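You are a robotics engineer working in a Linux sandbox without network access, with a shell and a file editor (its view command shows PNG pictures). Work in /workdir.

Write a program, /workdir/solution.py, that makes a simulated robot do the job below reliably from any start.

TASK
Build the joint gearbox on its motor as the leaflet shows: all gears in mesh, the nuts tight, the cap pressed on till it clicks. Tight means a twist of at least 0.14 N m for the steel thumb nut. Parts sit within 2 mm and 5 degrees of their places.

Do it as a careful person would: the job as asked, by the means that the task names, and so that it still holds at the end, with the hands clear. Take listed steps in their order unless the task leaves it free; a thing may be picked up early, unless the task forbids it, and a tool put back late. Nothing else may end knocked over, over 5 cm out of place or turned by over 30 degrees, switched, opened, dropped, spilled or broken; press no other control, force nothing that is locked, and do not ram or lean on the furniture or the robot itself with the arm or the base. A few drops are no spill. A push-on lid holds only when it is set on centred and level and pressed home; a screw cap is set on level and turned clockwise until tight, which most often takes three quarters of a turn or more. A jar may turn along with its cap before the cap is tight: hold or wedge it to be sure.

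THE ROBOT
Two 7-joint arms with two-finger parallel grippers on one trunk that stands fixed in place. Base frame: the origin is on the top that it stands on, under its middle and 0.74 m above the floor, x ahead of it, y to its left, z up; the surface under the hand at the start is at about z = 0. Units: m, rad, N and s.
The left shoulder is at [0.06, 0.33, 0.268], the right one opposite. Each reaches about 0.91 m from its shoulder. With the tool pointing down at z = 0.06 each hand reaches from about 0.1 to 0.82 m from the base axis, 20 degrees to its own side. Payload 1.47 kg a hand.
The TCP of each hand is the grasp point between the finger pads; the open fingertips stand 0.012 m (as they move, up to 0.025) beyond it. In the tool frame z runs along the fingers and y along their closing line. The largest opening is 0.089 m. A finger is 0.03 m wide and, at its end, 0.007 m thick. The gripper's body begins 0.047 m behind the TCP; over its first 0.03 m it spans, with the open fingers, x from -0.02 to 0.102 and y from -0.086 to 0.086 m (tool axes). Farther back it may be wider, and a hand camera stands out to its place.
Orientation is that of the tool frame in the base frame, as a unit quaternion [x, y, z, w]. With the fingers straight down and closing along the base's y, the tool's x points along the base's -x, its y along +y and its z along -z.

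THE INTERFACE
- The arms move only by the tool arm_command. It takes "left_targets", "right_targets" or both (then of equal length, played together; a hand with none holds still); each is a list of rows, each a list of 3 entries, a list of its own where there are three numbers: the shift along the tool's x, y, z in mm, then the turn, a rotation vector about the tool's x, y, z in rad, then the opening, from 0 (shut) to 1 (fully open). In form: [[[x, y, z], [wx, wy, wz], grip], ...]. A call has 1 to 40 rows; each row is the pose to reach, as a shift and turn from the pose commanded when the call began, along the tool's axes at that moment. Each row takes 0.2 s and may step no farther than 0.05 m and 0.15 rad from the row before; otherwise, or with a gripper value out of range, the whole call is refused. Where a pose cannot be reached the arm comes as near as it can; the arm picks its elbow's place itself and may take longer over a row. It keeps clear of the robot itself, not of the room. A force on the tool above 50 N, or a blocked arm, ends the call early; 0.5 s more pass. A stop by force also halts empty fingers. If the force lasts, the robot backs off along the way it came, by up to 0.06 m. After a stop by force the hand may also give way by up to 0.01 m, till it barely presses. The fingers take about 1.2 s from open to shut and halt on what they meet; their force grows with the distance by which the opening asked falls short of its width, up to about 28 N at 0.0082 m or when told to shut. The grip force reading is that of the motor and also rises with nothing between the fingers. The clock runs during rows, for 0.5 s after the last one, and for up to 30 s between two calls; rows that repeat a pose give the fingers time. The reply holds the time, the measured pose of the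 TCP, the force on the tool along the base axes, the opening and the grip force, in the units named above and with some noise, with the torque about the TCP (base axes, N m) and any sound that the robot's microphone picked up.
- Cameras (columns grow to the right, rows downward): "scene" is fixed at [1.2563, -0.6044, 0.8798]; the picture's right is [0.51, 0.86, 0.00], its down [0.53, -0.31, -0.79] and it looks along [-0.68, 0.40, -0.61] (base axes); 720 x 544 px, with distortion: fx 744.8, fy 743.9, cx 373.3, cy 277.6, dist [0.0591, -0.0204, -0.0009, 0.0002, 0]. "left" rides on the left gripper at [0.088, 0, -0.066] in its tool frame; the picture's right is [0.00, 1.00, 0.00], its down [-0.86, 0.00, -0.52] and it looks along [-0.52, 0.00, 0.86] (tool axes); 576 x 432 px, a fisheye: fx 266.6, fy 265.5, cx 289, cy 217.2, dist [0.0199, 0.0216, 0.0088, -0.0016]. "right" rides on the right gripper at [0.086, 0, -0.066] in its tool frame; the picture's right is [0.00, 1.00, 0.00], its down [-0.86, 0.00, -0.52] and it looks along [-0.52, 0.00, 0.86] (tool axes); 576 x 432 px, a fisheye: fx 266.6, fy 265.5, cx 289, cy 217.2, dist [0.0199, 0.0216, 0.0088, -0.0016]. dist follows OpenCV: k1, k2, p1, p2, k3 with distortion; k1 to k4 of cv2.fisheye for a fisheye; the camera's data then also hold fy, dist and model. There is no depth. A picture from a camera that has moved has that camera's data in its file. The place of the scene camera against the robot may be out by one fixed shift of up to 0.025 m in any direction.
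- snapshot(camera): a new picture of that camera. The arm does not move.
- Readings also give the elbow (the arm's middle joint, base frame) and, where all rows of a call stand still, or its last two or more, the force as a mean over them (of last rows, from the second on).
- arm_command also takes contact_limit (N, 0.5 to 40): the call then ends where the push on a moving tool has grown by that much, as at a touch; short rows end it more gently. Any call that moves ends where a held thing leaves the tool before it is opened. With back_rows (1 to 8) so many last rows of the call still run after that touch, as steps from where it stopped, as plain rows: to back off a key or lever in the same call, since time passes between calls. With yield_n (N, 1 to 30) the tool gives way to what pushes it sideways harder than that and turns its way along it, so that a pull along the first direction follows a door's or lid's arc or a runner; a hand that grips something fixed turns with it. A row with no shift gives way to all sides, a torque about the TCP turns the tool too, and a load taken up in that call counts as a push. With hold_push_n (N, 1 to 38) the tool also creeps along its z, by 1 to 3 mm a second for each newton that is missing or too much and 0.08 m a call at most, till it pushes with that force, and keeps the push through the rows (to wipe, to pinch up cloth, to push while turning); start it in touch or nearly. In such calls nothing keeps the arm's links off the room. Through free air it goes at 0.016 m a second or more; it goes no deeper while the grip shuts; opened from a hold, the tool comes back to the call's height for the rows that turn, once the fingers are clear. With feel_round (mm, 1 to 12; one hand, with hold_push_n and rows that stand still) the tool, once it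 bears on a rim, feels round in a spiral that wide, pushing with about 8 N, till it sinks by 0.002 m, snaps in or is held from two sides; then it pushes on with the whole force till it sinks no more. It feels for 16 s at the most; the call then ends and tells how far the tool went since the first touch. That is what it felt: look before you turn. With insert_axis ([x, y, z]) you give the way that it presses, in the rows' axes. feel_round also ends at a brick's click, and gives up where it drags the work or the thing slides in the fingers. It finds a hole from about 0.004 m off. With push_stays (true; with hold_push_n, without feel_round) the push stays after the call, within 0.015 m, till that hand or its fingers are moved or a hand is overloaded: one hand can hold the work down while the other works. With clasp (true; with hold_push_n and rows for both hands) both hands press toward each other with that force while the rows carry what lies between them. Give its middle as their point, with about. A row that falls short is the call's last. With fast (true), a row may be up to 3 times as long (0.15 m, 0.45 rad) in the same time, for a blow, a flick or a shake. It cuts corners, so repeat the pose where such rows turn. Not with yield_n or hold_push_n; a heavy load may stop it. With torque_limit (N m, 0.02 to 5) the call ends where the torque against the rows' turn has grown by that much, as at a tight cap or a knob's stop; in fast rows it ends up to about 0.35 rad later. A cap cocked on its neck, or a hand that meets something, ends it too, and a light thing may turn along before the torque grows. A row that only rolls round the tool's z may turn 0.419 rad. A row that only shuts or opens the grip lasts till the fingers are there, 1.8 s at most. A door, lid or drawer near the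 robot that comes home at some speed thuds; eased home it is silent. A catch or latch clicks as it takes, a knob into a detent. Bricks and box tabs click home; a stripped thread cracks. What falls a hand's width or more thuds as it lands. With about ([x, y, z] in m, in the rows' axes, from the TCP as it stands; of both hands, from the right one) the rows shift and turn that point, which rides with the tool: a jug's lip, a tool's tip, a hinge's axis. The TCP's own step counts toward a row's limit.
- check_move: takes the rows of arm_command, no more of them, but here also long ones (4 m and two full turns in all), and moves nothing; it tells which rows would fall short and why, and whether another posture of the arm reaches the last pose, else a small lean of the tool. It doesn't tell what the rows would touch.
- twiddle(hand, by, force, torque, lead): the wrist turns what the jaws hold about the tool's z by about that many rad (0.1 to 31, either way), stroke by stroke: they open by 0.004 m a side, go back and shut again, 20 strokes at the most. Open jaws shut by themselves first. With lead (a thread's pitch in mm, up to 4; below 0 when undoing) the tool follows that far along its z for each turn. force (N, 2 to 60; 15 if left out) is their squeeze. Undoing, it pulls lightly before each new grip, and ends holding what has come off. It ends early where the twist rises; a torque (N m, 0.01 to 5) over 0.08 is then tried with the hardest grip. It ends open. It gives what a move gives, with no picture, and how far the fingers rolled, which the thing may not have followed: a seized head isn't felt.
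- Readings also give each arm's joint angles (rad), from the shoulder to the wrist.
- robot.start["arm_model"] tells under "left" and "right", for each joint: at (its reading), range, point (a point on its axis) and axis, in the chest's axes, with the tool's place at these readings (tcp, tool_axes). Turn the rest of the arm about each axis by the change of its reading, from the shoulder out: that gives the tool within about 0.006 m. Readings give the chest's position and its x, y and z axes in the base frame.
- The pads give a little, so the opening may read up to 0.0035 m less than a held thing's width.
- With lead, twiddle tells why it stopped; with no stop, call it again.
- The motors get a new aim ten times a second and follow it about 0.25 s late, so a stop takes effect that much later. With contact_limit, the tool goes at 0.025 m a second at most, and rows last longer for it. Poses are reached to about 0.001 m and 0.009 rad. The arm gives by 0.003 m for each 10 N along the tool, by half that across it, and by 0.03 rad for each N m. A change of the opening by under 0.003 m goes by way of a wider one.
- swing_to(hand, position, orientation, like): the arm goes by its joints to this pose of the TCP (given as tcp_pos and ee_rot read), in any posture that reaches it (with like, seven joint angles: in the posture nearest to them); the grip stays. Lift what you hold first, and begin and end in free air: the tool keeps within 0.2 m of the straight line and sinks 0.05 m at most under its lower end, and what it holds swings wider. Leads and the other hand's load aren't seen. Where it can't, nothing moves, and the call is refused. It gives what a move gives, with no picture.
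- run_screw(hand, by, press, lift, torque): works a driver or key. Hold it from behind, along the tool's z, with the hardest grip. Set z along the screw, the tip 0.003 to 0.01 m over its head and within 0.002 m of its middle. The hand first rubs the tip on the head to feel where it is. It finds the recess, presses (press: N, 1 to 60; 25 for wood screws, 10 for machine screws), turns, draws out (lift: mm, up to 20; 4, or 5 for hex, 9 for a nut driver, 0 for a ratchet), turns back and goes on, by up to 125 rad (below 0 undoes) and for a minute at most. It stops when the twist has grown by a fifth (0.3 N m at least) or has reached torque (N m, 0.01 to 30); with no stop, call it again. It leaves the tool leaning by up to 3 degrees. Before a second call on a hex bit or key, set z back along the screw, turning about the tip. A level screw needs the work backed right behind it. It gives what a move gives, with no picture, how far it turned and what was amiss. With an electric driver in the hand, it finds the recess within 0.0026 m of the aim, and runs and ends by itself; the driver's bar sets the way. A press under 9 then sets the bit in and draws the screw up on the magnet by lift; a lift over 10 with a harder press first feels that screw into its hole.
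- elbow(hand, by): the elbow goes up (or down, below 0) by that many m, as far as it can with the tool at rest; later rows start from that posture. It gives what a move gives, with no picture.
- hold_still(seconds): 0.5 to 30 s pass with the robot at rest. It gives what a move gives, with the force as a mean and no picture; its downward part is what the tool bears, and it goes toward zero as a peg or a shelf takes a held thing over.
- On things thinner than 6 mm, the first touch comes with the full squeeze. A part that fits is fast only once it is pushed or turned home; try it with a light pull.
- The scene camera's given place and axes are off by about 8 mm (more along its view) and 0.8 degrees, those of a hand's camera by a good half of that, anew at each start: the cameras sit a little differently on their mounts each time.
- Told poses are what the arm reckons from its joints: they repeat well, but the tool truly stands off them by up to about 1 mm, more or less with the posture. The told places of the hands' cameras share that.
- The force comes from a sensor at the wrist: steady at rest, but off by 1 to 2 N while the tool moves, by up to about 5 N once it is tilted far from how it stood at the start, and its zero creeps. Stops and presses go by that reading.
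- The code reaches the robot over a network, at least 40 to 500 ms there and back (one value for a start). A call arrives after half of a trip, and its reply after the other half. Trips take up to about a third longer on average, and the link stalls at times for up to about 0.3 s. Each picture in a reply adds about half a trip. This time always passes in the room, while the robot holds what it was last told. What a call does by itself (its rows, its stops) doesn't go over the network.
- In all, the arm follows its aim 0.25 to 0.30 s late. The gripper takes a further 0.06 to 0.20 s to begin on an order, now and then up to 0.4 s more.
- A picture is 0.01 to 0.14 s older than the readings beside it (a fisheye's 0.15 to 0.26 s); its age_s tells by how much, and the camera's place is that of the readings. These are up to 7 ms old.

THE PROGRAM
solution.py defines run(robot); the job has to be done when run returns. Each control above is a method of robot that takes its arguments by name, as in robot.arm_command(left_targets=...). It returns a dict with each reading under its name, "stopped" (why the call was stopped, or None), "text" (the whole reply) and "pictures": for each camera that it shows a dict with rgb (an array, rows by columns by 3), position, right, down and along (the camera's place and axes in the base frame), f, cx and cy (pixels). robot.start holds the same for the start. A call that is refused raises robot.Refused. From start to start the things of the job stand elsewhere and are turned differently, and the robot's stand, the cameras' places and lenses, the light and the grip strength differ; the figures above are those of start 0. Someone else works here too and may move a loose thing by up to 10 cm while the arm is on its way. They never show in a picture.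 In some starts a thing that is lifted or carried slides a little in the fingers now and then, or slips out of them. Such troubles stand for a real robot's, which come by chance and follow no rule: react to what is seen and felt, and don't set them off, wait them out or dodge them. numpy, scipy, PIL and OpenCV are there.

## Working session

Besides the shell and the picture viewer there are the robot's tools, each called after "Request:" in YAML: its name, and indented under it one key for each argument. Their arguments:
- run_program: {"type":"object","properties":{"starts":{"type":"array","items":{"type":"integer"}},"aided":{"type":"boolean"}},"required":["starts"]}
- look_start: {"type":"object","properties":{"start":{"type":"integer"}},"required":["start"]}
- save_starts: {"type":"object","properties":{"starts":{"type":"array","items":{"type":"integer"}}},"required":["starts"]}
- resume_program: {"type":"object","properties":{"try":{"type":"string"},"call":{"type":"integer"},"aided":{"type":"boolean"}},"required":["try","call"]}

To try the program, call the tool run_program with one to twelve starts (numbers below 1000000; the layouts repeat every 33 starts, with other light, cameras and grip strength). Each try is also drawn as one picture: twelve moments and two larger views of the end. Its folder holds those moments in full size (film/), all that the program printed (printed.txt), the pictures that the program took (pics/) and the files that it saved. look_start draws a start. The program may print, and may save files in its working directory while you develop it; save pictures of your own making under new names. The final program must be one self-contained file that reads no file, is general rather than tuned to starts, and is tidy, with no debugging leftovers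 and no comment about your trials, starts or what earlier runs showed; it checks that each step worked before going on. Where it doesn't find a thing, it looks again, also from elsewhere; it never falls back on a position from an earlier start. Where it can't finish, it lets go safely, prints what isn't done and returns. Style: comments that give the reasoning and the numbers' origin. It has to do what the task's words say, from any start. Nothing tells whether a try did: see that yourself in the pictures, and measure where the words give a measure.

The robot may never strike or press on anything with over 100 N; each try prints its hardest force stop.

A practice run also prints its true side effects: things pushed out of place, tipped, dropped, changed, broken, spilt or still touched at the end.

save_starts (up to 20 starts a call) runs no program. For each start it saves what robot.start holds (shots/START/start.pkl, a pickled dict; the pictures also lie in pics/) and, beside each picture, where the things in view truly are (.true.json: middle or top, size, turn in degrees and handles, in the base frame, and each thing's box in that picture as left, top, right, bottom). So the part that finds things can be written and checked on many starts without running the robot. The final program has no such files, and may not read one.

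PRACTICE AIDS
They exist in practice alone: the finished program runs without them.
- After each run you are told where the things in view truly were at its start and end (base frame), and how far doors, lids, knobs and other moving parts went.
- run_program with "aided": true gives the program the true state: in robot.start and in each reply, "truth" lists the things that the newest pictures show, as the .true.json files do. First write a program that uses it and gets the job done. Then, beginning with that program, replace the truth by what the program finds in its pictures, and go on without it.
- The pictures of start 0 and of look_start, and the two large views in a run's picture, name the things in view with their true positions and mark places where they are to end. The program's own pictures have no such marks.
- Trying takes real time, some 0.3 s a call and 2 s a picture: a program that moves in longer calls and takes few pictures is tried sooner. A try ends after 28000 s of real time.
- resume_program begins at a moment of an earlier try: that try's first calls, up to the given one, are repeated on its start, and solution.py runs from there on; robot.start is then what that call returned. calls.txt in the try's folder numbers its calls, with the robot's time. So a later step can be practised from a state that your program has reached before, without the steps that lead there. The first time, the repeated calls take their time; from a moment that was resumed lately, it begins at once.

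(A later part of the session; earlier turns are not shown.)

```bash
cd /workdir; ls -la . src dev runs; cat src/10_head.py
```

```text
.:
total 48
drwxr-xr-x  8 agent agent  4096 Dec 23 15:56 .
drwxr-xr-x 22 root  root   4096 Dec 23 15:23 ..
drwxr-xr-x  2 agent agent  4096 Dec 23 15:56 dev
drwxr-xr-x  2 agent agent  4096 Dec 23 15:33 pics
drwxr-xr-x  7 agent agent  4096 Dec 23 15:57 runs
drwxr-xr-x 39 agent agent  4096 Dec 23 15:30 shots
-rw-r--r--  1 agent agent 14562 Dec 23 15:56 solution.py
drwxr-xr-x  2 agent agent  4096 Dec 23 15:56 src
drwxr-xr-x  3 agent agent  4096 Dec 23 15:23 start0

dev:
total 56
drwxr-xr-x 2 agent agent 4096 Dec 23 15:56 .
drwxr-xr-x 8 agent agent 4096 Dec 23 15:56 ..
-rw-r--r-- 1 agent agent 1871 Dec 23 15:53 arm0.py
-rw-r--r-- 1 agent agent 1844 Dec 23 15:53 arm1.py
-rw-r--r-- 1 agent agent 2308 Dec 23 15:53 arm2.py
-rw-r--r-- 1 agent agent 2168 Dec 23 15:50 ba.py
-rw-r--r-- 1 agent agent 1898 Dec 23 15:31 base0.py
-rw-r--r-- 1 agent agent 2258 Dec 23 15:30 layouts.py
-rw-r--r-- 1 agent agent 4588 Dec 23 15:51 lib0.py
-rw-r--r-- 1 agent agent 2764 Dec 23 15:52 meas.py
-rw-r--r-- 1 agent agent  721 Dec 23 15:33 mont.py
-rw-r--r-- 1 agent agent 2801 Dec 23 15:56 t1.py
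-rw-r--r-- 1 agent agent  264 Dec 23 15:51 x0.npy

runs:
total 28
drwxr-xr-x 7 agent agent 4096 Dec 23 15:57 .
drwxr-xr-x 8 agent agent 4096 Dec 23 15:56 ..
drwxr-xr-x 3 agent agent 4096 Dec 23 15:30 004_start7
drwxr-xr-x 4 agent agent 4096 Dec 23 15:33 005_start0
drwxr-xr-x 4 agent agent 4096 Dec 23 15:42 006_start0
drwxr-xr-x 4 agent agent 4096 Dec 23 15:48 007_start0
drwxr-xr-x 4 agent agent 4096 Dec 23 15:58 008_start0

src:
total 24
drwxr-xr-x 2 agent agent 4096 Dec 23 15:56 .
drwxr-xr-x 8 agent agent 4096 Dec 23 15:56 ..
-rw-r--r-- 1 agent agent 3050 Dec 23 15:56 10_head.py
-rw-r--r-- 1 agent agent 8711 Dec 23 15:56 30_arm.py
"""Builds the joint gearbox on its motor in the leaflet's order: ring gear, three planets, sun,
carrier plate, three thumb nuts, shaft cap.

The hand cameras are calibrated on the motor itself. Each part is then found, measured from close
by, picked up, measured again in the fingers and lowered into place by feel. Free moves are planned
in joint space against a sphere model of the arms, since the robot does not keep clear of the room.
Units are m, rad and N; places are in the base frame, whose z = 0 is the table top.
"""
import itertools
from dataclasses import dataclass

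import cv2
import numpy as np
from scipy import ndimage
from scipy.optimize import least_squares
from scipy.spatial.transform import Rotation

MM = 0.001
UP = np.array([0.0, 0.0, 1.0])
SIDES = ("left", "right")

# ---- The kit's dimensions, measured in calibrated close-up pictures and by touch ----
STUD_CIRCLE = 33.75 * MM                # gears of module 2.5: 2.5 * (12 + 15) / 2
RIM_OUTER, RIM_INNER = 66.2 * MM, 61.6 * MM
RIM_TOP, TRAY_FLOOR = 56.0 * MM, 52.0 * MM
PIN_RADIUS, SHOULDER = 5.0 * MM, 76.0 * MM          # the plain part of a stud, for the planet
THREAD_RADIUS, STUD_TOP = 3.0 * MM, 92.0 * MM
SHAFT_RADIUS, SHAFT_TOP = 4.0 * MM, 94.0 * MM
PLATE_HALF, PLATE_TOP = 70.0 * MM, 9.0 * MM         # the motor's square foot
LEAFLET_WIDTH, LEAFLET_RUN, LEAFLET_HEIGHT = 0.42, 0.175, 0.265     # a sheet that leans back

# ---- The gripper, from its description and from touching the table at several openings ----
FULL_OPENING = 0.0888
FINGER_HALF_WIDTH, FINGER_THICKNESS = 15 * MM, 7 * MM
TIP_OPENINGS = np.array([0, 8.1, 21.9, 35.9, 52.9, 88.8]) * MM
TIP_LENGTHS = np.array([24.6, 25.2, 25.4, 24.9, 22.8, 12.5]) * MM   # fingertips beyond the TCP


class Trouble(Exception):
    """A step did not work out; the text says what was seen or felt."""


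# ======================================= Geometry helpers =======================================

def unit(v):
    return v / np.maximum(np.linalg.norm(v, axis=-1, keepdims=True), 1e-12)


def heading(angle):
    """The level unit vector(s) at this angle from the x axis."""
    angle = np.asarray(angle, float)
    return np.stack([np.cos(angle), np.sin(angle), np.zeros_like(angle)], -1)


def bearing(v):
    return np.arctan2(v[..., 1], v[..., 0])


def wrap(angle, period=2 * np.pi):
    return (angle + period / 2) % period - period / 2


def turn(rotvec):
    return Rotation.from_rotvec(rotvec).as_matrix()


def rotvec(matrix):
    return Rotation.from_matrix(matrix).as_rotvec()


def at_height(p, z):
    return np.array([p[0], p[1], z])


def apart(a, b):
    """The level distance between places."""
    return np.linalg.norm(np.asarray(a)[..., :2] - np.asarray(b)[..., :2], axis=-1)


def pointing_down(yaw, lean=0.0):
    """Tool axes with the camera looking toward `yaw`; a lean swings the fingertips that way too."""
    return turn(UP * yaw) @ np.diag([-1.0, 1.0, -1.0]) @ turn([0.0, -lean, 0.0])


def tip_length(opening):
    return float(np.interp(opening, TIP_OPENINGS, TIP_LENGTHS))
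```

```bash
cd /workdir; cat src/30_arm.py; cat dev/lib0.py
```

```text
# ================================== The arms and the room round them ==================================

# The left arm as capsules (link, end, end, radius), seen from its shoulder with all joints at zero;
# the right arm is its mirror image. Sizes were matched to the arms' outlines in scene pictures.
ARM_CAPSULES = [
    (0, (0, 0, -.22), (0, 0, -.10), .050), (1, (0, 0, -.06), (0, .01, 0), .050),
    (2, (0, -.075, 0), (0, -.07, .08), .048), (2, (0, -.04, .12), (0, 0, .15), .047),
    (3, (0, 0, .20), (.0525, -.025, .293), .045), (3, (.0525, .02, .293), (.0525, .02, .293), .045),
    (4, (.0525, .075, .293), (-.025, .07, .37), .046), (4, (-.025, .035, .40), (-.025, 0, .43), .045),
    (5, (-.025, 0, .48), (-.025, .055, .58), .042), (5, (-.025, .055, .635), (-.025, .055, .635), .040),
    (6, (-.025, -.005, .635), (-.101, 0, .635), .043), (6, (-.101, 0, .68), (-.101, 0, .72), .040)]
# The hand in tool axes: flange, body, motor box, camera stalk, camera, knuckles.
HAND_CAPSULES = [
    ((0, 0, -.15), (0, 0, -.12), .040), ((0, -.02, -.085), (0, .02, -.085), .036),
    ((-.042, 0, -.105), (-.042, 0, -.085), .024), ((.05, 0, -.105), (.07, 0, -.087), .012),
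    ((.088, 0, -.07), (.088, 0, -.07), .022), ((0, -.045, -.06), (0, .045, -.06), .020)]
# The pole between the arms, in the base frame: foot, bracket, tube, head.
POLE_CAPSULES = [
    ((0, 0, 0), (0, 0, .035), .048), ((-.06, 0, .10), (.035, 0, .10), .028),
    ((0, 0, .10), (-.19, 0, .80), .022), ((-.17, -.05, .85), (-.17, .05, .85), .070)]
ARM_FOOT_RADIUS = 0.065


def spheres_along(a, b, radius):
    """Rows of (x, y, z, radius) that fill a capsule."""
    count = 1 + int(np.ceil(np.linalg.norm(np.subtract(b, a)) / radius))
    return np.c_[np.linspace(a, b, count), np.full(count, radius)]


def finger_spheres(opening):
    """Both fingers in tool axes: small spheres round the blades, larger ones for their links."""
    half, tip, r = opening / 2, tip_length(opening), FINGER_THICKNESS / 2
    edge = FINGER_HALF_WIDTH - r
    rows = [(x, half + r, tip - back, r) for x in (-edge, 0, edge) for back in (r, 0.012)]
    rows += [(x, half + 0.007, tip - back, 0.008) for x in (-0.008, 0.008) for back in (0.026, 0.041)]
    rows += [(0, half + 0.016, tip - 0.052, 0.016), (0, half / 2 + 0.042, tip - 0.072, 0.019)]
    rows = np.array(rows)
    return np.r_[rows, rows * [1, -1, 1, 1]]


class Arm:
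    """Kinematics and shape of one arm. The methods take many postures at once, one to a row."""

    def __init__(self, side, start):
        model, chest = start["arm_model"][side], np.array(start["chest position"])
        points, axes = np.array(model["point"]) + chest, unit(np.array(model["axis"]))
        tcp, tool = np.array(model["tcp"]) + chest, np.array(model["tool_axes"]).T
        for j in reversed(range(7)):        # undo each joint's reading: this gives the zero posture
            back = turn(-model["at"][j] * axes[j])
            points[j + 1:] = (points[j + 1:] - points[j]) @ back.T + points[j]
            axes[j + 1:] = axes[j + 1:] @ back.T
            tcp, tool = back @ (tcp - points[j]) + points[j], back @ tool
        self.points, self.axes, self.zero_tcp, self.zero_tool = points, axes, tcp, turn(rotvec(tool))
        self.shoulder, self.limits = points[0], np.array(model["range"])
        mirror = [1, 1 if side == "left" else -1, 1, 1]
        self.body = [(link, spheres_along(a, b, r) * mirror + np.r_[self.shoulder, 0])
                     for link, a, b, r in ARM_CAPSULES]
        self.hand = np.vstack([spheres_along(*capsule) for capsule in HAND_CAPSULES])

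    def links(self, q):
        """How each of the eight links is turned and shifted from the zero posture."""
        turns, shifts = [np.tile(np.eye(3), (len(q), 1, 1))], [np.zeros((len(q), 3))]
        for j, (point, axis) in enumerate(zip(self.points, self.axes)):
            joint = turn(q[:, j:j + 1] * axis)
            shifts.append(shifts[-1] + np.einsum("nij,nj->ni", turns[-1], point - joint @ point))
            turns.append(turns[-1] @ joint)
        return turns, shifts

    def tool(self, q):
        turns, shifts = self.links(np.atleast_2d(q))
        return turns[7] @ self.zero_tcp + shifts[7], turns[7] @ self.zero_tool

    def spheres(self, q, opening, load=None):
        """Centres, radii and link numbers of the arm's spheres; 8 marks fingers and `load`."""
        turns, shifts = self.links(np.atleast_2d(q))
        ends = finger_spheres(opening) if load is None else np.r_[finger_spheres(opening), load]
        groups = self.body + [(link, np.c_[s[:, :3] @ self.zero_tool.T + self.zero_tcp, s[:, 3]])
                              for link, s in ((7, self.hand), (8, ends))]
        centres = [s[:, :3] @ turns[min(link, 7)].transpose(0, 2, 1) + shifts[min(link, 7)][:, None]
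                   for link, s in groups]
        return (np.concatenate(centres, 1), np.concatenate([s[:, 3] for _, s in groups]),
                np.concatenate([np.full(len(s), link) for link, s in groups]))

    def guess(self, places, swivel):
        """Elbow-up postures that face the places, to start `solve` from."""
        q = np.tile([0.0, 0.4, 0.0, 1.9, 0.0, 0.9, 0.0], (len(places), 1))
        q[:, 0] = bearing(places - self.shoulder) * self.axes[0, 2] - 0.8 * swivel
        q[:, 2] = swivel
        return q

    def solve(self, places, axes, seed):
        """Postures for the tool poses, and which are valid. Joint 3 stays as in the seed: that
        fixes the elbow, the arm's one spare freedom."""
        q, free = np.array(seed, float), [0, 1, 3, 4, 5, 6]
        for _ in range(30):
            turns, shifts = self.links(q)
            tcp, tool = turns[7] @ self.zero_tcp + shifts[7], turns[7] @ self.zero_tool
            roll = np.einsum("nji,njk->nik", tool, axes)       # joint 7 alone takes up the roll
            q[:, 6] += self.axes[6, 2] * np.arctan2(roll[:, 1, 0] - roll[:, 0, 1], roll[:, 0, 0] + roll[:, 1, 1])
            miss = np.c_[places - tcp, 0.3 * np.cross(tool[:, :, 2], axes[:, :, 2])]
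            if np.abs(miss).max() < 2e-5:
                break
            spin = np.stack([turns[j] @ self.axes[j] for j in free], -1)
            lever = np.stack([tcp - turns[j] @ self.points[j] - shifts[j] for j in free], -1)
            jacobian = np.concatenate([np.cross(spin, lever, axis=1), 0.3 * spin], 1)
            across = jacobian.transpose(0, 2, 1)
            step = np.linalg.solve(across @ jacobian + 2e-4 * np.eye(6), across @ miss[..., None])[..., 0]
            q[:, free] += step / np.maximum(1, np.abs(step).max(1, keepdims=True) / 0.5)
        q[:, 0::2] = wrap(q[:, 0::2])
        inside = ((q > self.limits[:, 0] + 0.08) & (q < self.limits[:, 1] - 0.08)).all(1)
        bent = q[:, 3] > 0.60       # the elbow is straight at 0.40; near there it can't follow a line
        return q, (np.abs(miss).max(1) < 5e-4) & inside & bent


class Room:
    """What the arms must stay clear of."""

    def __init__(self):
        self.pole = np.vstack([spheres_along(*capsule) for capsule in POLE_CAPSULES])
        self.motor = None       # its middle
        self.leaflet = None     # (middle of its lower edge, level direction in which it leans)
        self.wall = None        # (level direction toward it, its distance from the origin)
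        self.doubt = 0.0        # how far these may be off

    def distance(self, points):
        """From each point to the nearest of motor, leaflet and wall."""
        gap = np.full(points.shape[:-1], np.inf)
        if self.wall is not None:
            gap = self.wall[1] - points @ self.wall[0]
        if self.leaflet is not None:
            foot, back = self.leaflet
            offset = points - foot
            along, behind, z = offset @ np.cross(UP, back), offset @ back, points[..., 2]
            face = (z * LEAFLET_RUN - behind * LEAFLET_HEIGHT) / np.hypot(LEAFLET_RUN, LEAFLET_HEIGHT)
            profile = np.max([face, z - LEAFLET_HEIGHT, -behind, behind - LEAFLET_RUN - 0.02], 0)
            gap = np.minimum(gap, outside(profile, np.abs(along) - LEAFLET_WIDTH / 2))
        return gap - self.doubt


def outside(a, b):
    """Distance to a solid bounded in two crossed directions, from the distances beyond each bound."""
    return np.hypot(np.maximum(a, 0), np.maximum(b, 0)) + np.minimum(np.maximum(a, b), 0)


def sphere_gaps(centres, radii, other_centres, other_radii):
    """The least gap between two sets of spheres, for each posture."""
    squares = ((centres ** 2).sum(-1)[..., None] + (other_centres ** 2).sum(-1)[..., None, :]
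               - 2 * centres @ np.swapaxes(other_centres, -1, -2))
    return (np.sqrt(np.maximum(squares, 0)) - radii[:, None] - other_radii).min((-1, -2))


import numpy as np, cv2, pickle, json
from scipy.spatial.transform import Rotation as Rot
from scipy.optimize import least_squares
from scipy import ndimage as ndi
np.set_printoptions(precision=4,suppress=True,linewidth=170)
class Cam:
    def __init__(s,p,d=None):
        s.rgb=p['rgb']; s.p=np.array(p['position'],float); R=np.c_[p['right'],p['down'],p['along']]
        u,_,v=np.linalg.svd(R); s.R=u@v; s.p0=s.p.copy(); s.R0=s.R.copy()
        s.f=np.array([p['f'],p['fy']]); s.c=np.array([p['cx'],p['cy']]); s.k=np.array(p['dist']); s.fish=p['model']=='fisheye'
        if d is not None: s.fix(d)
    def fix(s,d):
        s.p=s.p0+s.R0@d[:3]; s.R=s.R0@Rot.from_rotvec(d[3:6]).as_matrix(); return s
    def proj(s,X):
        Y=(np.asarray(X)-s.p)@s.R
        if s.fish:
            r=np.hypot(Y[...,0],Y[...,1])+1e-12; t=np.arctan2(r,Y[...,2]); t2=t*t; k=s.k
            return Y[...,:2]*(t*(1+t2*(k[0]+t2*(k[1]+t2*(k[2]+t2*k[3]))))/r)[...,None]*s.f+s.c
        x=Y[...,0]/Y[...,2];y=Y[...,1]/Y[...,2];r2=np.minimum(x*x+y*y,1.5);k=s.k;g=1+r2*(k[0]+r2*(k[1]+r2*k[4]))
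        return np.stack([x*g+2*k[2]*x*y+k[3]*(r2+2*x*x),y*g+k[2]*(r2+2*y*y)+2*k[3]*x*y],-1)*s.f+s.c
    def ray(s,uv):
        m=(np.asarray(uv,float)-s.c)/s.f; k=s.k
        if s.fish:
            rd=np.linalg.norm(m,axis=-1)+1e-12; t=rd.copy()
            for _ in range(10): t2=t*t; t=rd/(1+t2*(k[0]+t2*(k[1]+t2*(k[2]+t2*k[3]))))
            return np.concatenate([m*(np.sin(t)/rd)[...,None],np.cos(t)[...,None]],-1)@s.R.T
        n=m.copy()
        for _ in range(10): r2=(n*n).sum(-1,keepdims=True); n=m/(1+r2*(k[0]+r2*k[1]))
        d=np.concatenate([n,np.ones_like(n[...,:1])],-1); return (d/np.linalg.norm(d,axis=-1,keepdims=True))@s.R.T
    def hit(s,uv,z):
        d=s.ray(uv); return s.p+d*((z-s.p[2])/d[...,2])[...,None]
    def ortho(s,c,z,half,res):
        g=np.arange(-half,half+res/2,res); X,Y=np.meshgrid(c[0]+g,c[1]-g)
        uv=s.proj(np.stack([X,Y,np.full_like(X,z)],-1)).astype(np.float32)
        return cv2.remap(s.rgb,uv[...,0],uv[...,1],cv2.INTER_CUBIC)
def loadlog(run):
    return [(tag,Cam(o['pictures'][c]),c,last) for tag,c,o,last in pickle.load(open(f'/workdir/runs/{run}/log.pkl','rb'))]
def save(name,rgb): cv2.imwrite(f'/workdir/pics/{name}.png',np.ascontiguousarray(rgb[...,::-1]))
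def grid(ims,cols):
    h=max(i.shape[0] for i in ims);w=max(i.shape[1] for i in ims)
    W=np.zeros((h*((len(ims)+cols-1)//cols),w*cols,3),np.uint8)
    for k,i in enumerate(ims): W[k//cols*h:k//cols*h+i.shape[0],k%cols*w:k%cols*w+i.shape[1]]=i
    return W
def circ(c,r,z,n=120,a0=0,a1=2*np.pi):
    a=np.linspace(a0,a1,n,endpoint=False); return np.stack([c[0]+r*np.cos(a),c[1]+r*np.sin(a),np.full(n,z)],-1)
def show(cam,curves,box=None,sc=3,gain=1.3):
    if box is None: box=(0,0,cam.rgb.shape[1],cam.rgb.shape[0])
    im=cv2.resize(cam.rgb[box[1]:box[3],box[0]:box[2]],None,fx=sc,fy=sc,interpolation=cv2.INTER_CUBIC)
    im=np.clip(im*float(gain),0,255).astype(np.uint8)
    for X in curves:
        for u in (cam.proj(X)-box[:2]+.5)*sc-.5:
            if 0<=u[0]<im.shape[1]-1 and 0<=u[1]<im.shape[0]-1: im[int(round(u[1])),int(round(u[0]))]=(255,255,0)
    return im
def edges(cam,X,N,w=3.,pol=0,chan=None):
    u=cam.proj(X); T=np.cross(N,[0,0,1.]) if N.shape[-1]==3 else None
    t=cam.proj(X+T*1e-4)-u; n=np.stack([-t[:,1],t[:,0]],-1); n/=np.linalg.norm(n,axis=1,keepdims=True)
    n*=np.sign(((cam.proj(X+N*1e-4)-u)*n).sum(1))[:,None]
    s=np.arange(-w-2,w+2.01,.25); P=u[:,None]+n[:,None]*s[None,:,None]
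    if not hasattr(cam,'g'): cam.g=cv2.GaussianBlur(cam.rgb.astype(np.float32),(0,0),.6)
    V=np.stack([ndi.map_coordinates(cam.g[...,k],[P[...,1],P[...,0]],order=3,mode='nearest') for k in range(3)],-1)
    G=ndi.gaussian_filter1d(V,1,axis=1,order=1)*4
    if chan is not None: m=G@np.array(chan,float)
    else: m=np.linalg.norm(G,axis=-1) if pol==0 else pol*G.sum(-1)/1.73
    m=m[:,7:-7]; s=s[7:-7]; k=np.argmax(m[:,1:-1],1)+1; i=np.arange(len(u))
    a,b,c=m[i,k-1],m[i,k],m[i,k+1]; off=s[k]+.25*np.clip(.5*(a-c)/np.minimum(a-2*b+c,-1e-6),-1,1)
    H,W=cam.rgb.shape[:2]; ok=(u[:,0]>5)&(u[:,0]<W-5)&(u[:,1]>5)&(u[:,1]<H-5)&(b>=a)&(b>=c)
    return u+n*off[:,None],n,b*ok
def calib007():
    L=loadlog('007_start0'); x=np.array([430.1641,30.2122,54.3683,66.1817,61.6505,7.9992,0.2916,70.,-2.6319,-0.0755,1.3053,3.9814,0.1304,1.8518])/1000
    c=L[0][1]; l=L[0][3]; R=Rot.from_quat(l['right_ee_rot']).as_matrix(); Rm=R.T@c.R0; pm=R.T@(c.p0-l['right_tcp_pos'])
    for _,c,_,l in L:
        Rt=c.R0@Rm.T; c.p0=np.array(l['right_tcp_pos'])+Rt@pm; c.fix(x[8:14])
    return L,x
```

```bash
cd /workdir; cat dev/t1.py; cat dev/layouts.py; cat dev/ba.py; cat dev/mont.py; ls shots/0 shots/0/pics; cat shots/0/pics/000_scene.true.json | head -c 3500
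```

```text
import pickle,time
def run(robot):
    T0=time.time()
    last=robot.start; arms={s:Arm(s,last) for s in SIDES}
    def pose(h): return np.array(last[h+'_tcp_pos']),Rotation.from_quat(last[h+'_ee_rot']).as_matrix()
    def swing(h,p,R,sw=0):
        nonlocal last
        q,ok=arms[h].solve(np.array([p]),R[None],arms[h].guess(np.array([p]),sw)); t=time.time(); t0=last['t']
        try: last=robot.swing_to(hand=h,position=list(map(float,p)),orientation=Rotation.from_matrix(R).as_quat().tolist(),like=q[0].tolist())
        except robot.Refused as e: print('refused',e); return
        p1,R1=pose(h)
        print('swing',h,p,ok,np.round(q[0],3),'\n   got',last[h+'_joint angles'],'err',np.round((p1-p)*1000,2),np.round(rotvec(R1@R.T),4),last['stopped'],'dt',round(last['t']-t0,1),'real',round(time.time()-t,1))
    def go(h,p,R,g=1,n=None,hold=0,**k):
        nonlocal last
        p0,R0=pose(h); d=R0.T@(np.array(p)-p0); w=rotvec(R0.T@R); t=time.time(); t0=last['t']
        n=n or int(max(1,np.ceil(np.linalg.norm(d)/.04),np.ceil(np.linalg.norm(w)/.14)))
        rows=[[(d*1000*i/n).tolist(),(w*i/n).tolist(),g] for i in range(1,n+1)]; rows+=[rows[-1]]*hold
        last=robot.arm_command(**{h+'_targets':rows},**k); p1,R1=pose(h)
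        print('go',h,np.round(p,4),'err',np.round((p1-p)*1000,2),np.round(rotvec(R1@R.T),4),last[h+'_joint angles'],last['stopped'],'F',last[h+'_force'],last[h+'_grip_width'],last[h+'_finger_force'],'dt',round(last['t']-t0,1),'real',round(time.time()-t,1))
    D=pointing_down
    swing('left',[.5,.25,.42],D(0.3)); print(last['text'])
    swing('right',[.43,.03,.2],D(0))
    for i in range(3): go('right',[.43,.03,.2],D(0))
    go('right',[.43,.03,.13],D(0))
    for i in range(3): go('right',[.43,.03,.13],D(0))
    for i in range(4): go('right',[.43,.03,.13-.002*i],D(0))
    for i in range(3): go('right',[.43+.0005*i,.03,.124],D(0))
    go('right',[.43,.03,.124],D(.1)); go('right',[.43,.03,.124],D(.1)); go('right',[.43,.03,.124],D(.1),hold=3)
    go('right',[.43,.03,.2],D(.1))
    swing('right',[.43,.03,.2],D(-2.5))
    swing('right',[.3,-.6,.2],D(-2.5))
    swing('right',[.15,.0,.2],D(1.5))
    swing('right',[.75,.05,.12],D(.5,.4))
    swing('right',[.5,-.1,.2],D(0),.6)
    for g in (.25,0):
      for nm,p,z in (('floor',[.43,-.01],.09),('shaft',[.43,.03],.13),('stud',[.43,.06375],.13),('rim',[.43,.03-.064],.09),('plate',[.43+.066,.03-.066],.05)):
        if g==.25: continue
        go('right',[*p,.15],D(0) if nm!='plate' else D(.785),g=0,hold=3); go('right',[*p,z],D(0) if nm!='plate' else D(.785),g=0); go('right',[*p,z-.025],D(0) if nm!='plate' else D(.785),g=0,n=20,contact_limit=2)
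        print('TOUCH',nm,last['right_tcp_pos'][2]-.0246); go('right',[*p,.15],D(0) if nm!='plate' else D(.785),g=0)
    print('real',time.time()-T0,last['t'])
import json,pickle,numpy as np,cv2
def things(s):
    out={}
    for c in ('scene','left','right'):
        for t in json.load(open(f'/workdir/shots/{s}/pics/000_{c}.true.json'))['things']:
            out.setdefault((t['name'],tuple(t['centre'])),[t,''])[1]+=c[0]
    return out
if __name__=='__main__':
    W=np.full((6*330,6*330,3),255,np.uint8)
    col={'ring gear':(255,0,0),'planet gear':(0,160,0),'sun gear':(0,160,220),'carrier plate':(0,0,255),'steel thumb nut':(120,120,120),'shaft cap':(0,0,0),'joint motor':(200,0,200),'gearbox leaflet':(200,200,0),'round wooden block':(0,100,200)}
    for s in range(36):
        im=np.full((330,330,3),255,np.uint8)
        P=lambda x,y:(int(165-y*230),int(290-x*230))
        T=things(s); d=pickle.load(open(f'/workdir/shots/{s}/start.pkl','rb'))
        miss=[]
        for (n,c),(t,v) in T.items():
            if 's' not in v: miss.append(n)
            if n in('gearbox leaflet','joint motor'):
                a=np.radians(t['yaw']);R=np.array([[np.cos(a),-np.sin(a)],[np.sin(a),np.cos(a)]])
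                pts=[P(*(np.array(c[:2])+R@np.array([i*t['size'][0]/2,j*t['size'][1]/2]))) for i,j in((1,1),(1,-1),(-1,-1),(-1,1))]
                cv2.polylines(im,[np.array(pts)],True,col[n],1)
            else: cv2.circle(im,P(*c[:2]),int(t['size'][0]*115)+1,col[n],-1 if n!='ring gear' else 2)
        for h in('left','right'):
            p=d['arm_model'][h]['point'][0]; cv2.circle(im,P(p[0],p[1]),15,(0,0,0),1); cv2.circle(im,P(p[0],p[1]),int(.72*230),(220,220,220),1)
            cv2.drawMarker(im,P(*d[h+'_tcp_pos'][:2]),(0,0,0),cv2.MARKER_CROSS,8)
        cv2.circle(im,P(0,0),10,(0,0,0),1)
        cv2.putText(im,str(s),(5,20),0,.7,(0,0,0),2); cv2.rectangle(im,(0,0),(329,329),(0,0,0))
        W[s//6*330:s//6*330+330,s%6*330:s%6*330+330]=im
        m=[t for (n,c),(t,v) in T.items() if n=='joint motor'][0]
        print(s,len(T),'motor',m['centre'],m['yaw'],m['size'],'sh',d['arm_model']['left']['point'][0],d['arm_model']['right']['point'][0],np.round(d['chest position'],3),'z',d['left_tcp_pos'][2],d['right_tcp_pos'][2],'scene misses',miss, np.round(d['pictures']['scene']['position'],2), d['pictures']['left']['f'], d['pictures']['left']['model'])
    cv2.imwrite('/workdir/pics/layouts.png',W)
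from lib0 import *
import sys
L=loadlog('007_start0')
idx=list(range(9)); cams=[L[i][1] for i in idx]
mode=sys.argv[1]
if mode=='tcp':
    c=cams[0]; l=L[0][3]; R=Rot.from_quat(l['right_ee_rot']).as_matrix(); Rm=R.T@c.R0; pm=R.T@(c.p0-l['right_tcp_pos'])
    for i in idx:
        c=L[i][1]; l=L[i][3]; Rt=c.R0@Rm.T; c.p0=np.array(l['right_tcp_pos'])+Rt@pm
a=np.linspace(0,2*np.pi,120,endpoint=False); U=np.stack([np.cos(a),np.sin(a),0*a],-1)
t=np.linspace(-.055,.055,24)
def model(x):
    C=np.array([x[0],x[1],0]); zr,ro,ri,zp,yaw=x[2:7]
    out=[(C+U*ro+[0,0,zr],U,'o'),(C+U*ri+[0,0,zr],U,'i')]
    for k in range(4):
        b=yaw+k*np.pi/2; n=np.array([np.cos(b),np.sin(b),0]); tt=np.array([-n[1],n[0],0])
        out.append((C+n*x[7]+tt*t[:,None]+[0,0,zp],np.tile(n,(len(t),1)),'p'))
    return out
x=np.r_[.43,.03,.056,.067,.062,.008,0,.07,np.zeros(6),0,0,0]
f0=cams[0].f.copy(); c0=cams[0].c.copy()
def setc(c,x): c.fix(x[8:14]); c.f=f0*(1+x[14]); c.c=c0+x[15:17]*100
free=int(sys.argv[2])
for w in (14,8,5,3,2,1.5,1.5):
    obs=[]
    for j,c in enumerate(cams):
        setc(c,x)
        for m,(X,N,kind) in enumerate(model(x)):
            if kind=='i' and w>3: continue
            q,n,s=edges(c,X,N,w,pol=1 if kind=='i' else 0,chan=[-1,1,0] if kind!='i' and w>3 else None)
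            ok=(s>3)&(((c.p-X)*N).sum(1)<0)
            if kind=='p':
                h=X+(c.p-X)*((x[2]-X[:,2])/(c.p[2]-X[:,2]))[:,None]; ok&=np.hypot(h[:,0]-x[0],h[:,1]-x[1])>.072
            obs.append((j,m,ok,q,n))
    def res(x,split=False):
        M=model(x); r=[]
        for c in cams: setc(c,x)
        for j,m,ok,q,n in obs: r.append((((cams[j].proj(M[m][0])-q)*n).sum(1))[ok])
        if split: return r
        return np.r_[np.concatenate(r),(x[7]-.07)*1e5,(x[5]-.008)*1e4,(x[3]-x[4]-.005)*100,x[8:11]*10,x[11:14]*10,x[14:]*(1 if free else 1e5)]
    x=least_squares(res,x,loss='soft_l1',f_scale=.3,x_scale=.001).x
r=res(x,True)
print(x*1000)
for j in range(len(cams)): print(j,[ (len(rr),round(float(np.median(rr)),2),round(float(np.median(abs(rr))),2)) for rr,o in zip(r,obs) if o[0]==j and len(rr)])
print('mad',np.median(abs(np.concatenate(r))))
np.save('x0.npy',x)
import sys,cv2,numpy as np
# usage: mont.py out cols scale [crop x0,y0,x1,y1|-] files...
out,cols,sc,crop=sys.argv[1],int(sys.argv[2]),float(sys.argv[3]),sys.argv[4]
ims=[]
for f in sys.argv[5:]:
    im=cv2.imread(f)
    if crop!='-':
        a=list(map(int,crop.split(','))); im=im[a[1]:a[3],a[0]:a[2]]
    im=cv2.resize(im,None,fx=sc,fy=sc,interpolation=cv2.INTER_CUBIC if sc>1 else cv2.INTER_AREA)
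    cv2.putText(im,f.split('/')[-1][:-4],(4,14),0,.5,(0,255,255),1)
    ims.append(im)
h=max(i.shape[0] for i in ims);w=max(i.shape[1] for i in ims)
W=np.zeros((h*((len(ims)+cols-1)//cols),w*cols,3),np.uint8)
for k,i in enumerate(ims): W[k//cols*h:k//cols*h+i.shape[0],k%cols*w:k%cols*w+i.shape[1]]=i
cv2.imwrite(out,W)
shots/0:
pics
start.pkl

shots/0/pics:
000_left.json
000_left.png
000_left.true.json
000_right.json
000_right.png
000_right.true.json
000_scene.json
000_scene.png
000_scene.true.json
{"time_s": 0.0, "things": [{"name": "ring gear", "centre": [0.192, 0.06, 0.009], "size": [0.122, 0.122, 0.017], "yaw": 19.0, "tilt": 0, "foot_top_z": [0.0, 0.017], "box": [367, 215, 426, 255]}, {"name": "planet gear", "centre": [0.207, -0.22, 0.012], "size": [0.041, 0.041, 0.023], "yaw": -96.0, "tilt": 0, "foot_top_z": [0.0, 0.023], "box": [263, 271, 285, 291]}, {"name": "planet gear", "centre": [0.275, -0.174, 0.012], "size": [0.041, 0.041, 0.023], "yaw": 0.0, "tilt": 0, "foot_top_z": [0.0, 0.023], "box": [300, 283, 323, 303]}, {"name": "planet gear", "centre": [0.5, -0.108, 0.012], "size": [0.041, 0.041, 0.023], "yaw": -27.0, "tilt": 0, "foot_top_z": [0.0, 0.023], "box": [393, 343, 418, 365]}, {"name": "sun gear", "centre": [0.376, -0.124, 0.012], "size": [0.034, 0.034, 0.023], "yaw": -125.0, "tilt": 0, "foot_top_z": [0.0, 0.023], "box": [352, 305, 371, 324]}, {"name": "carrier plate", "centre": [0.594, 0.153, 0.017], "size": [0.088, 0.076, 0.006], "yaw": 5.0, "tilt": 0, "foot_top_z": [0.014, 0.02], "box": [534, 319, 582, 352]}, {"name": "steel thumb nut", "centre": [0.739, -0.086, 0.007], "size": [0.021, 0.02, 0.013], "yaw": 159.0, "tilt": 0, "foot_top_z": [0.0, 0.013], "box": [496, 440, 512, 455]}, {"name": "steel thumb nut", "centre": [0.682, -0.043, 0.007], "size": [0.021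, 0.02, 0.013], "yaw": -137.0, "tilt": 0, "foot_top_z": [0.0, 0.013], "box": [496, 403, 511, 417]}, {"name": "steel thumb nut", "centre": [0.612, -0.093, 0.007], "size": [0.021, 0.02, 0.013], "yaw": 81.0, "tilt": 0, "foot_top_z": [0.0, 0.013], "box": [444, 387, 457, 400]}, {"name": "shaft cap", "centre": [0.574, -0.02, 0.011], "size": [0.018, 0.018, 0.022], "yaw": -105.0, "tilt": 0, "foot_top_z": [0.0, 0.022], "box": [468, 353, 480, 370]}, {"name": "joint motor", "centre": [0.43, 0.03, 0.047], "size": [0.14, 0.14, 0.094], "yaw": 0.0, "tilt": 0, "foot_top_z": [0.0, 0.094], "box": [400, 261, 502, 340]}, {"name": "gearbox leaflet", "centre": [0.432, 0.339, 0.133], "size": [0.42, 0.193, 0.265], "yaw": -5.0, "tilt": 0, "foot_top_z": [0.0, 0.265], "box": [483, 84, 724, 337]}, {"name": "round wooden block", "centre": [0.595, 0.146, 0.007], "size": [0.032, 0.032, 0.014], "yaw": -97.0, "tilt": 0, "foot_top_z": [0.0, 0.014], "box": [550, 332, 570, 346]}]}
```

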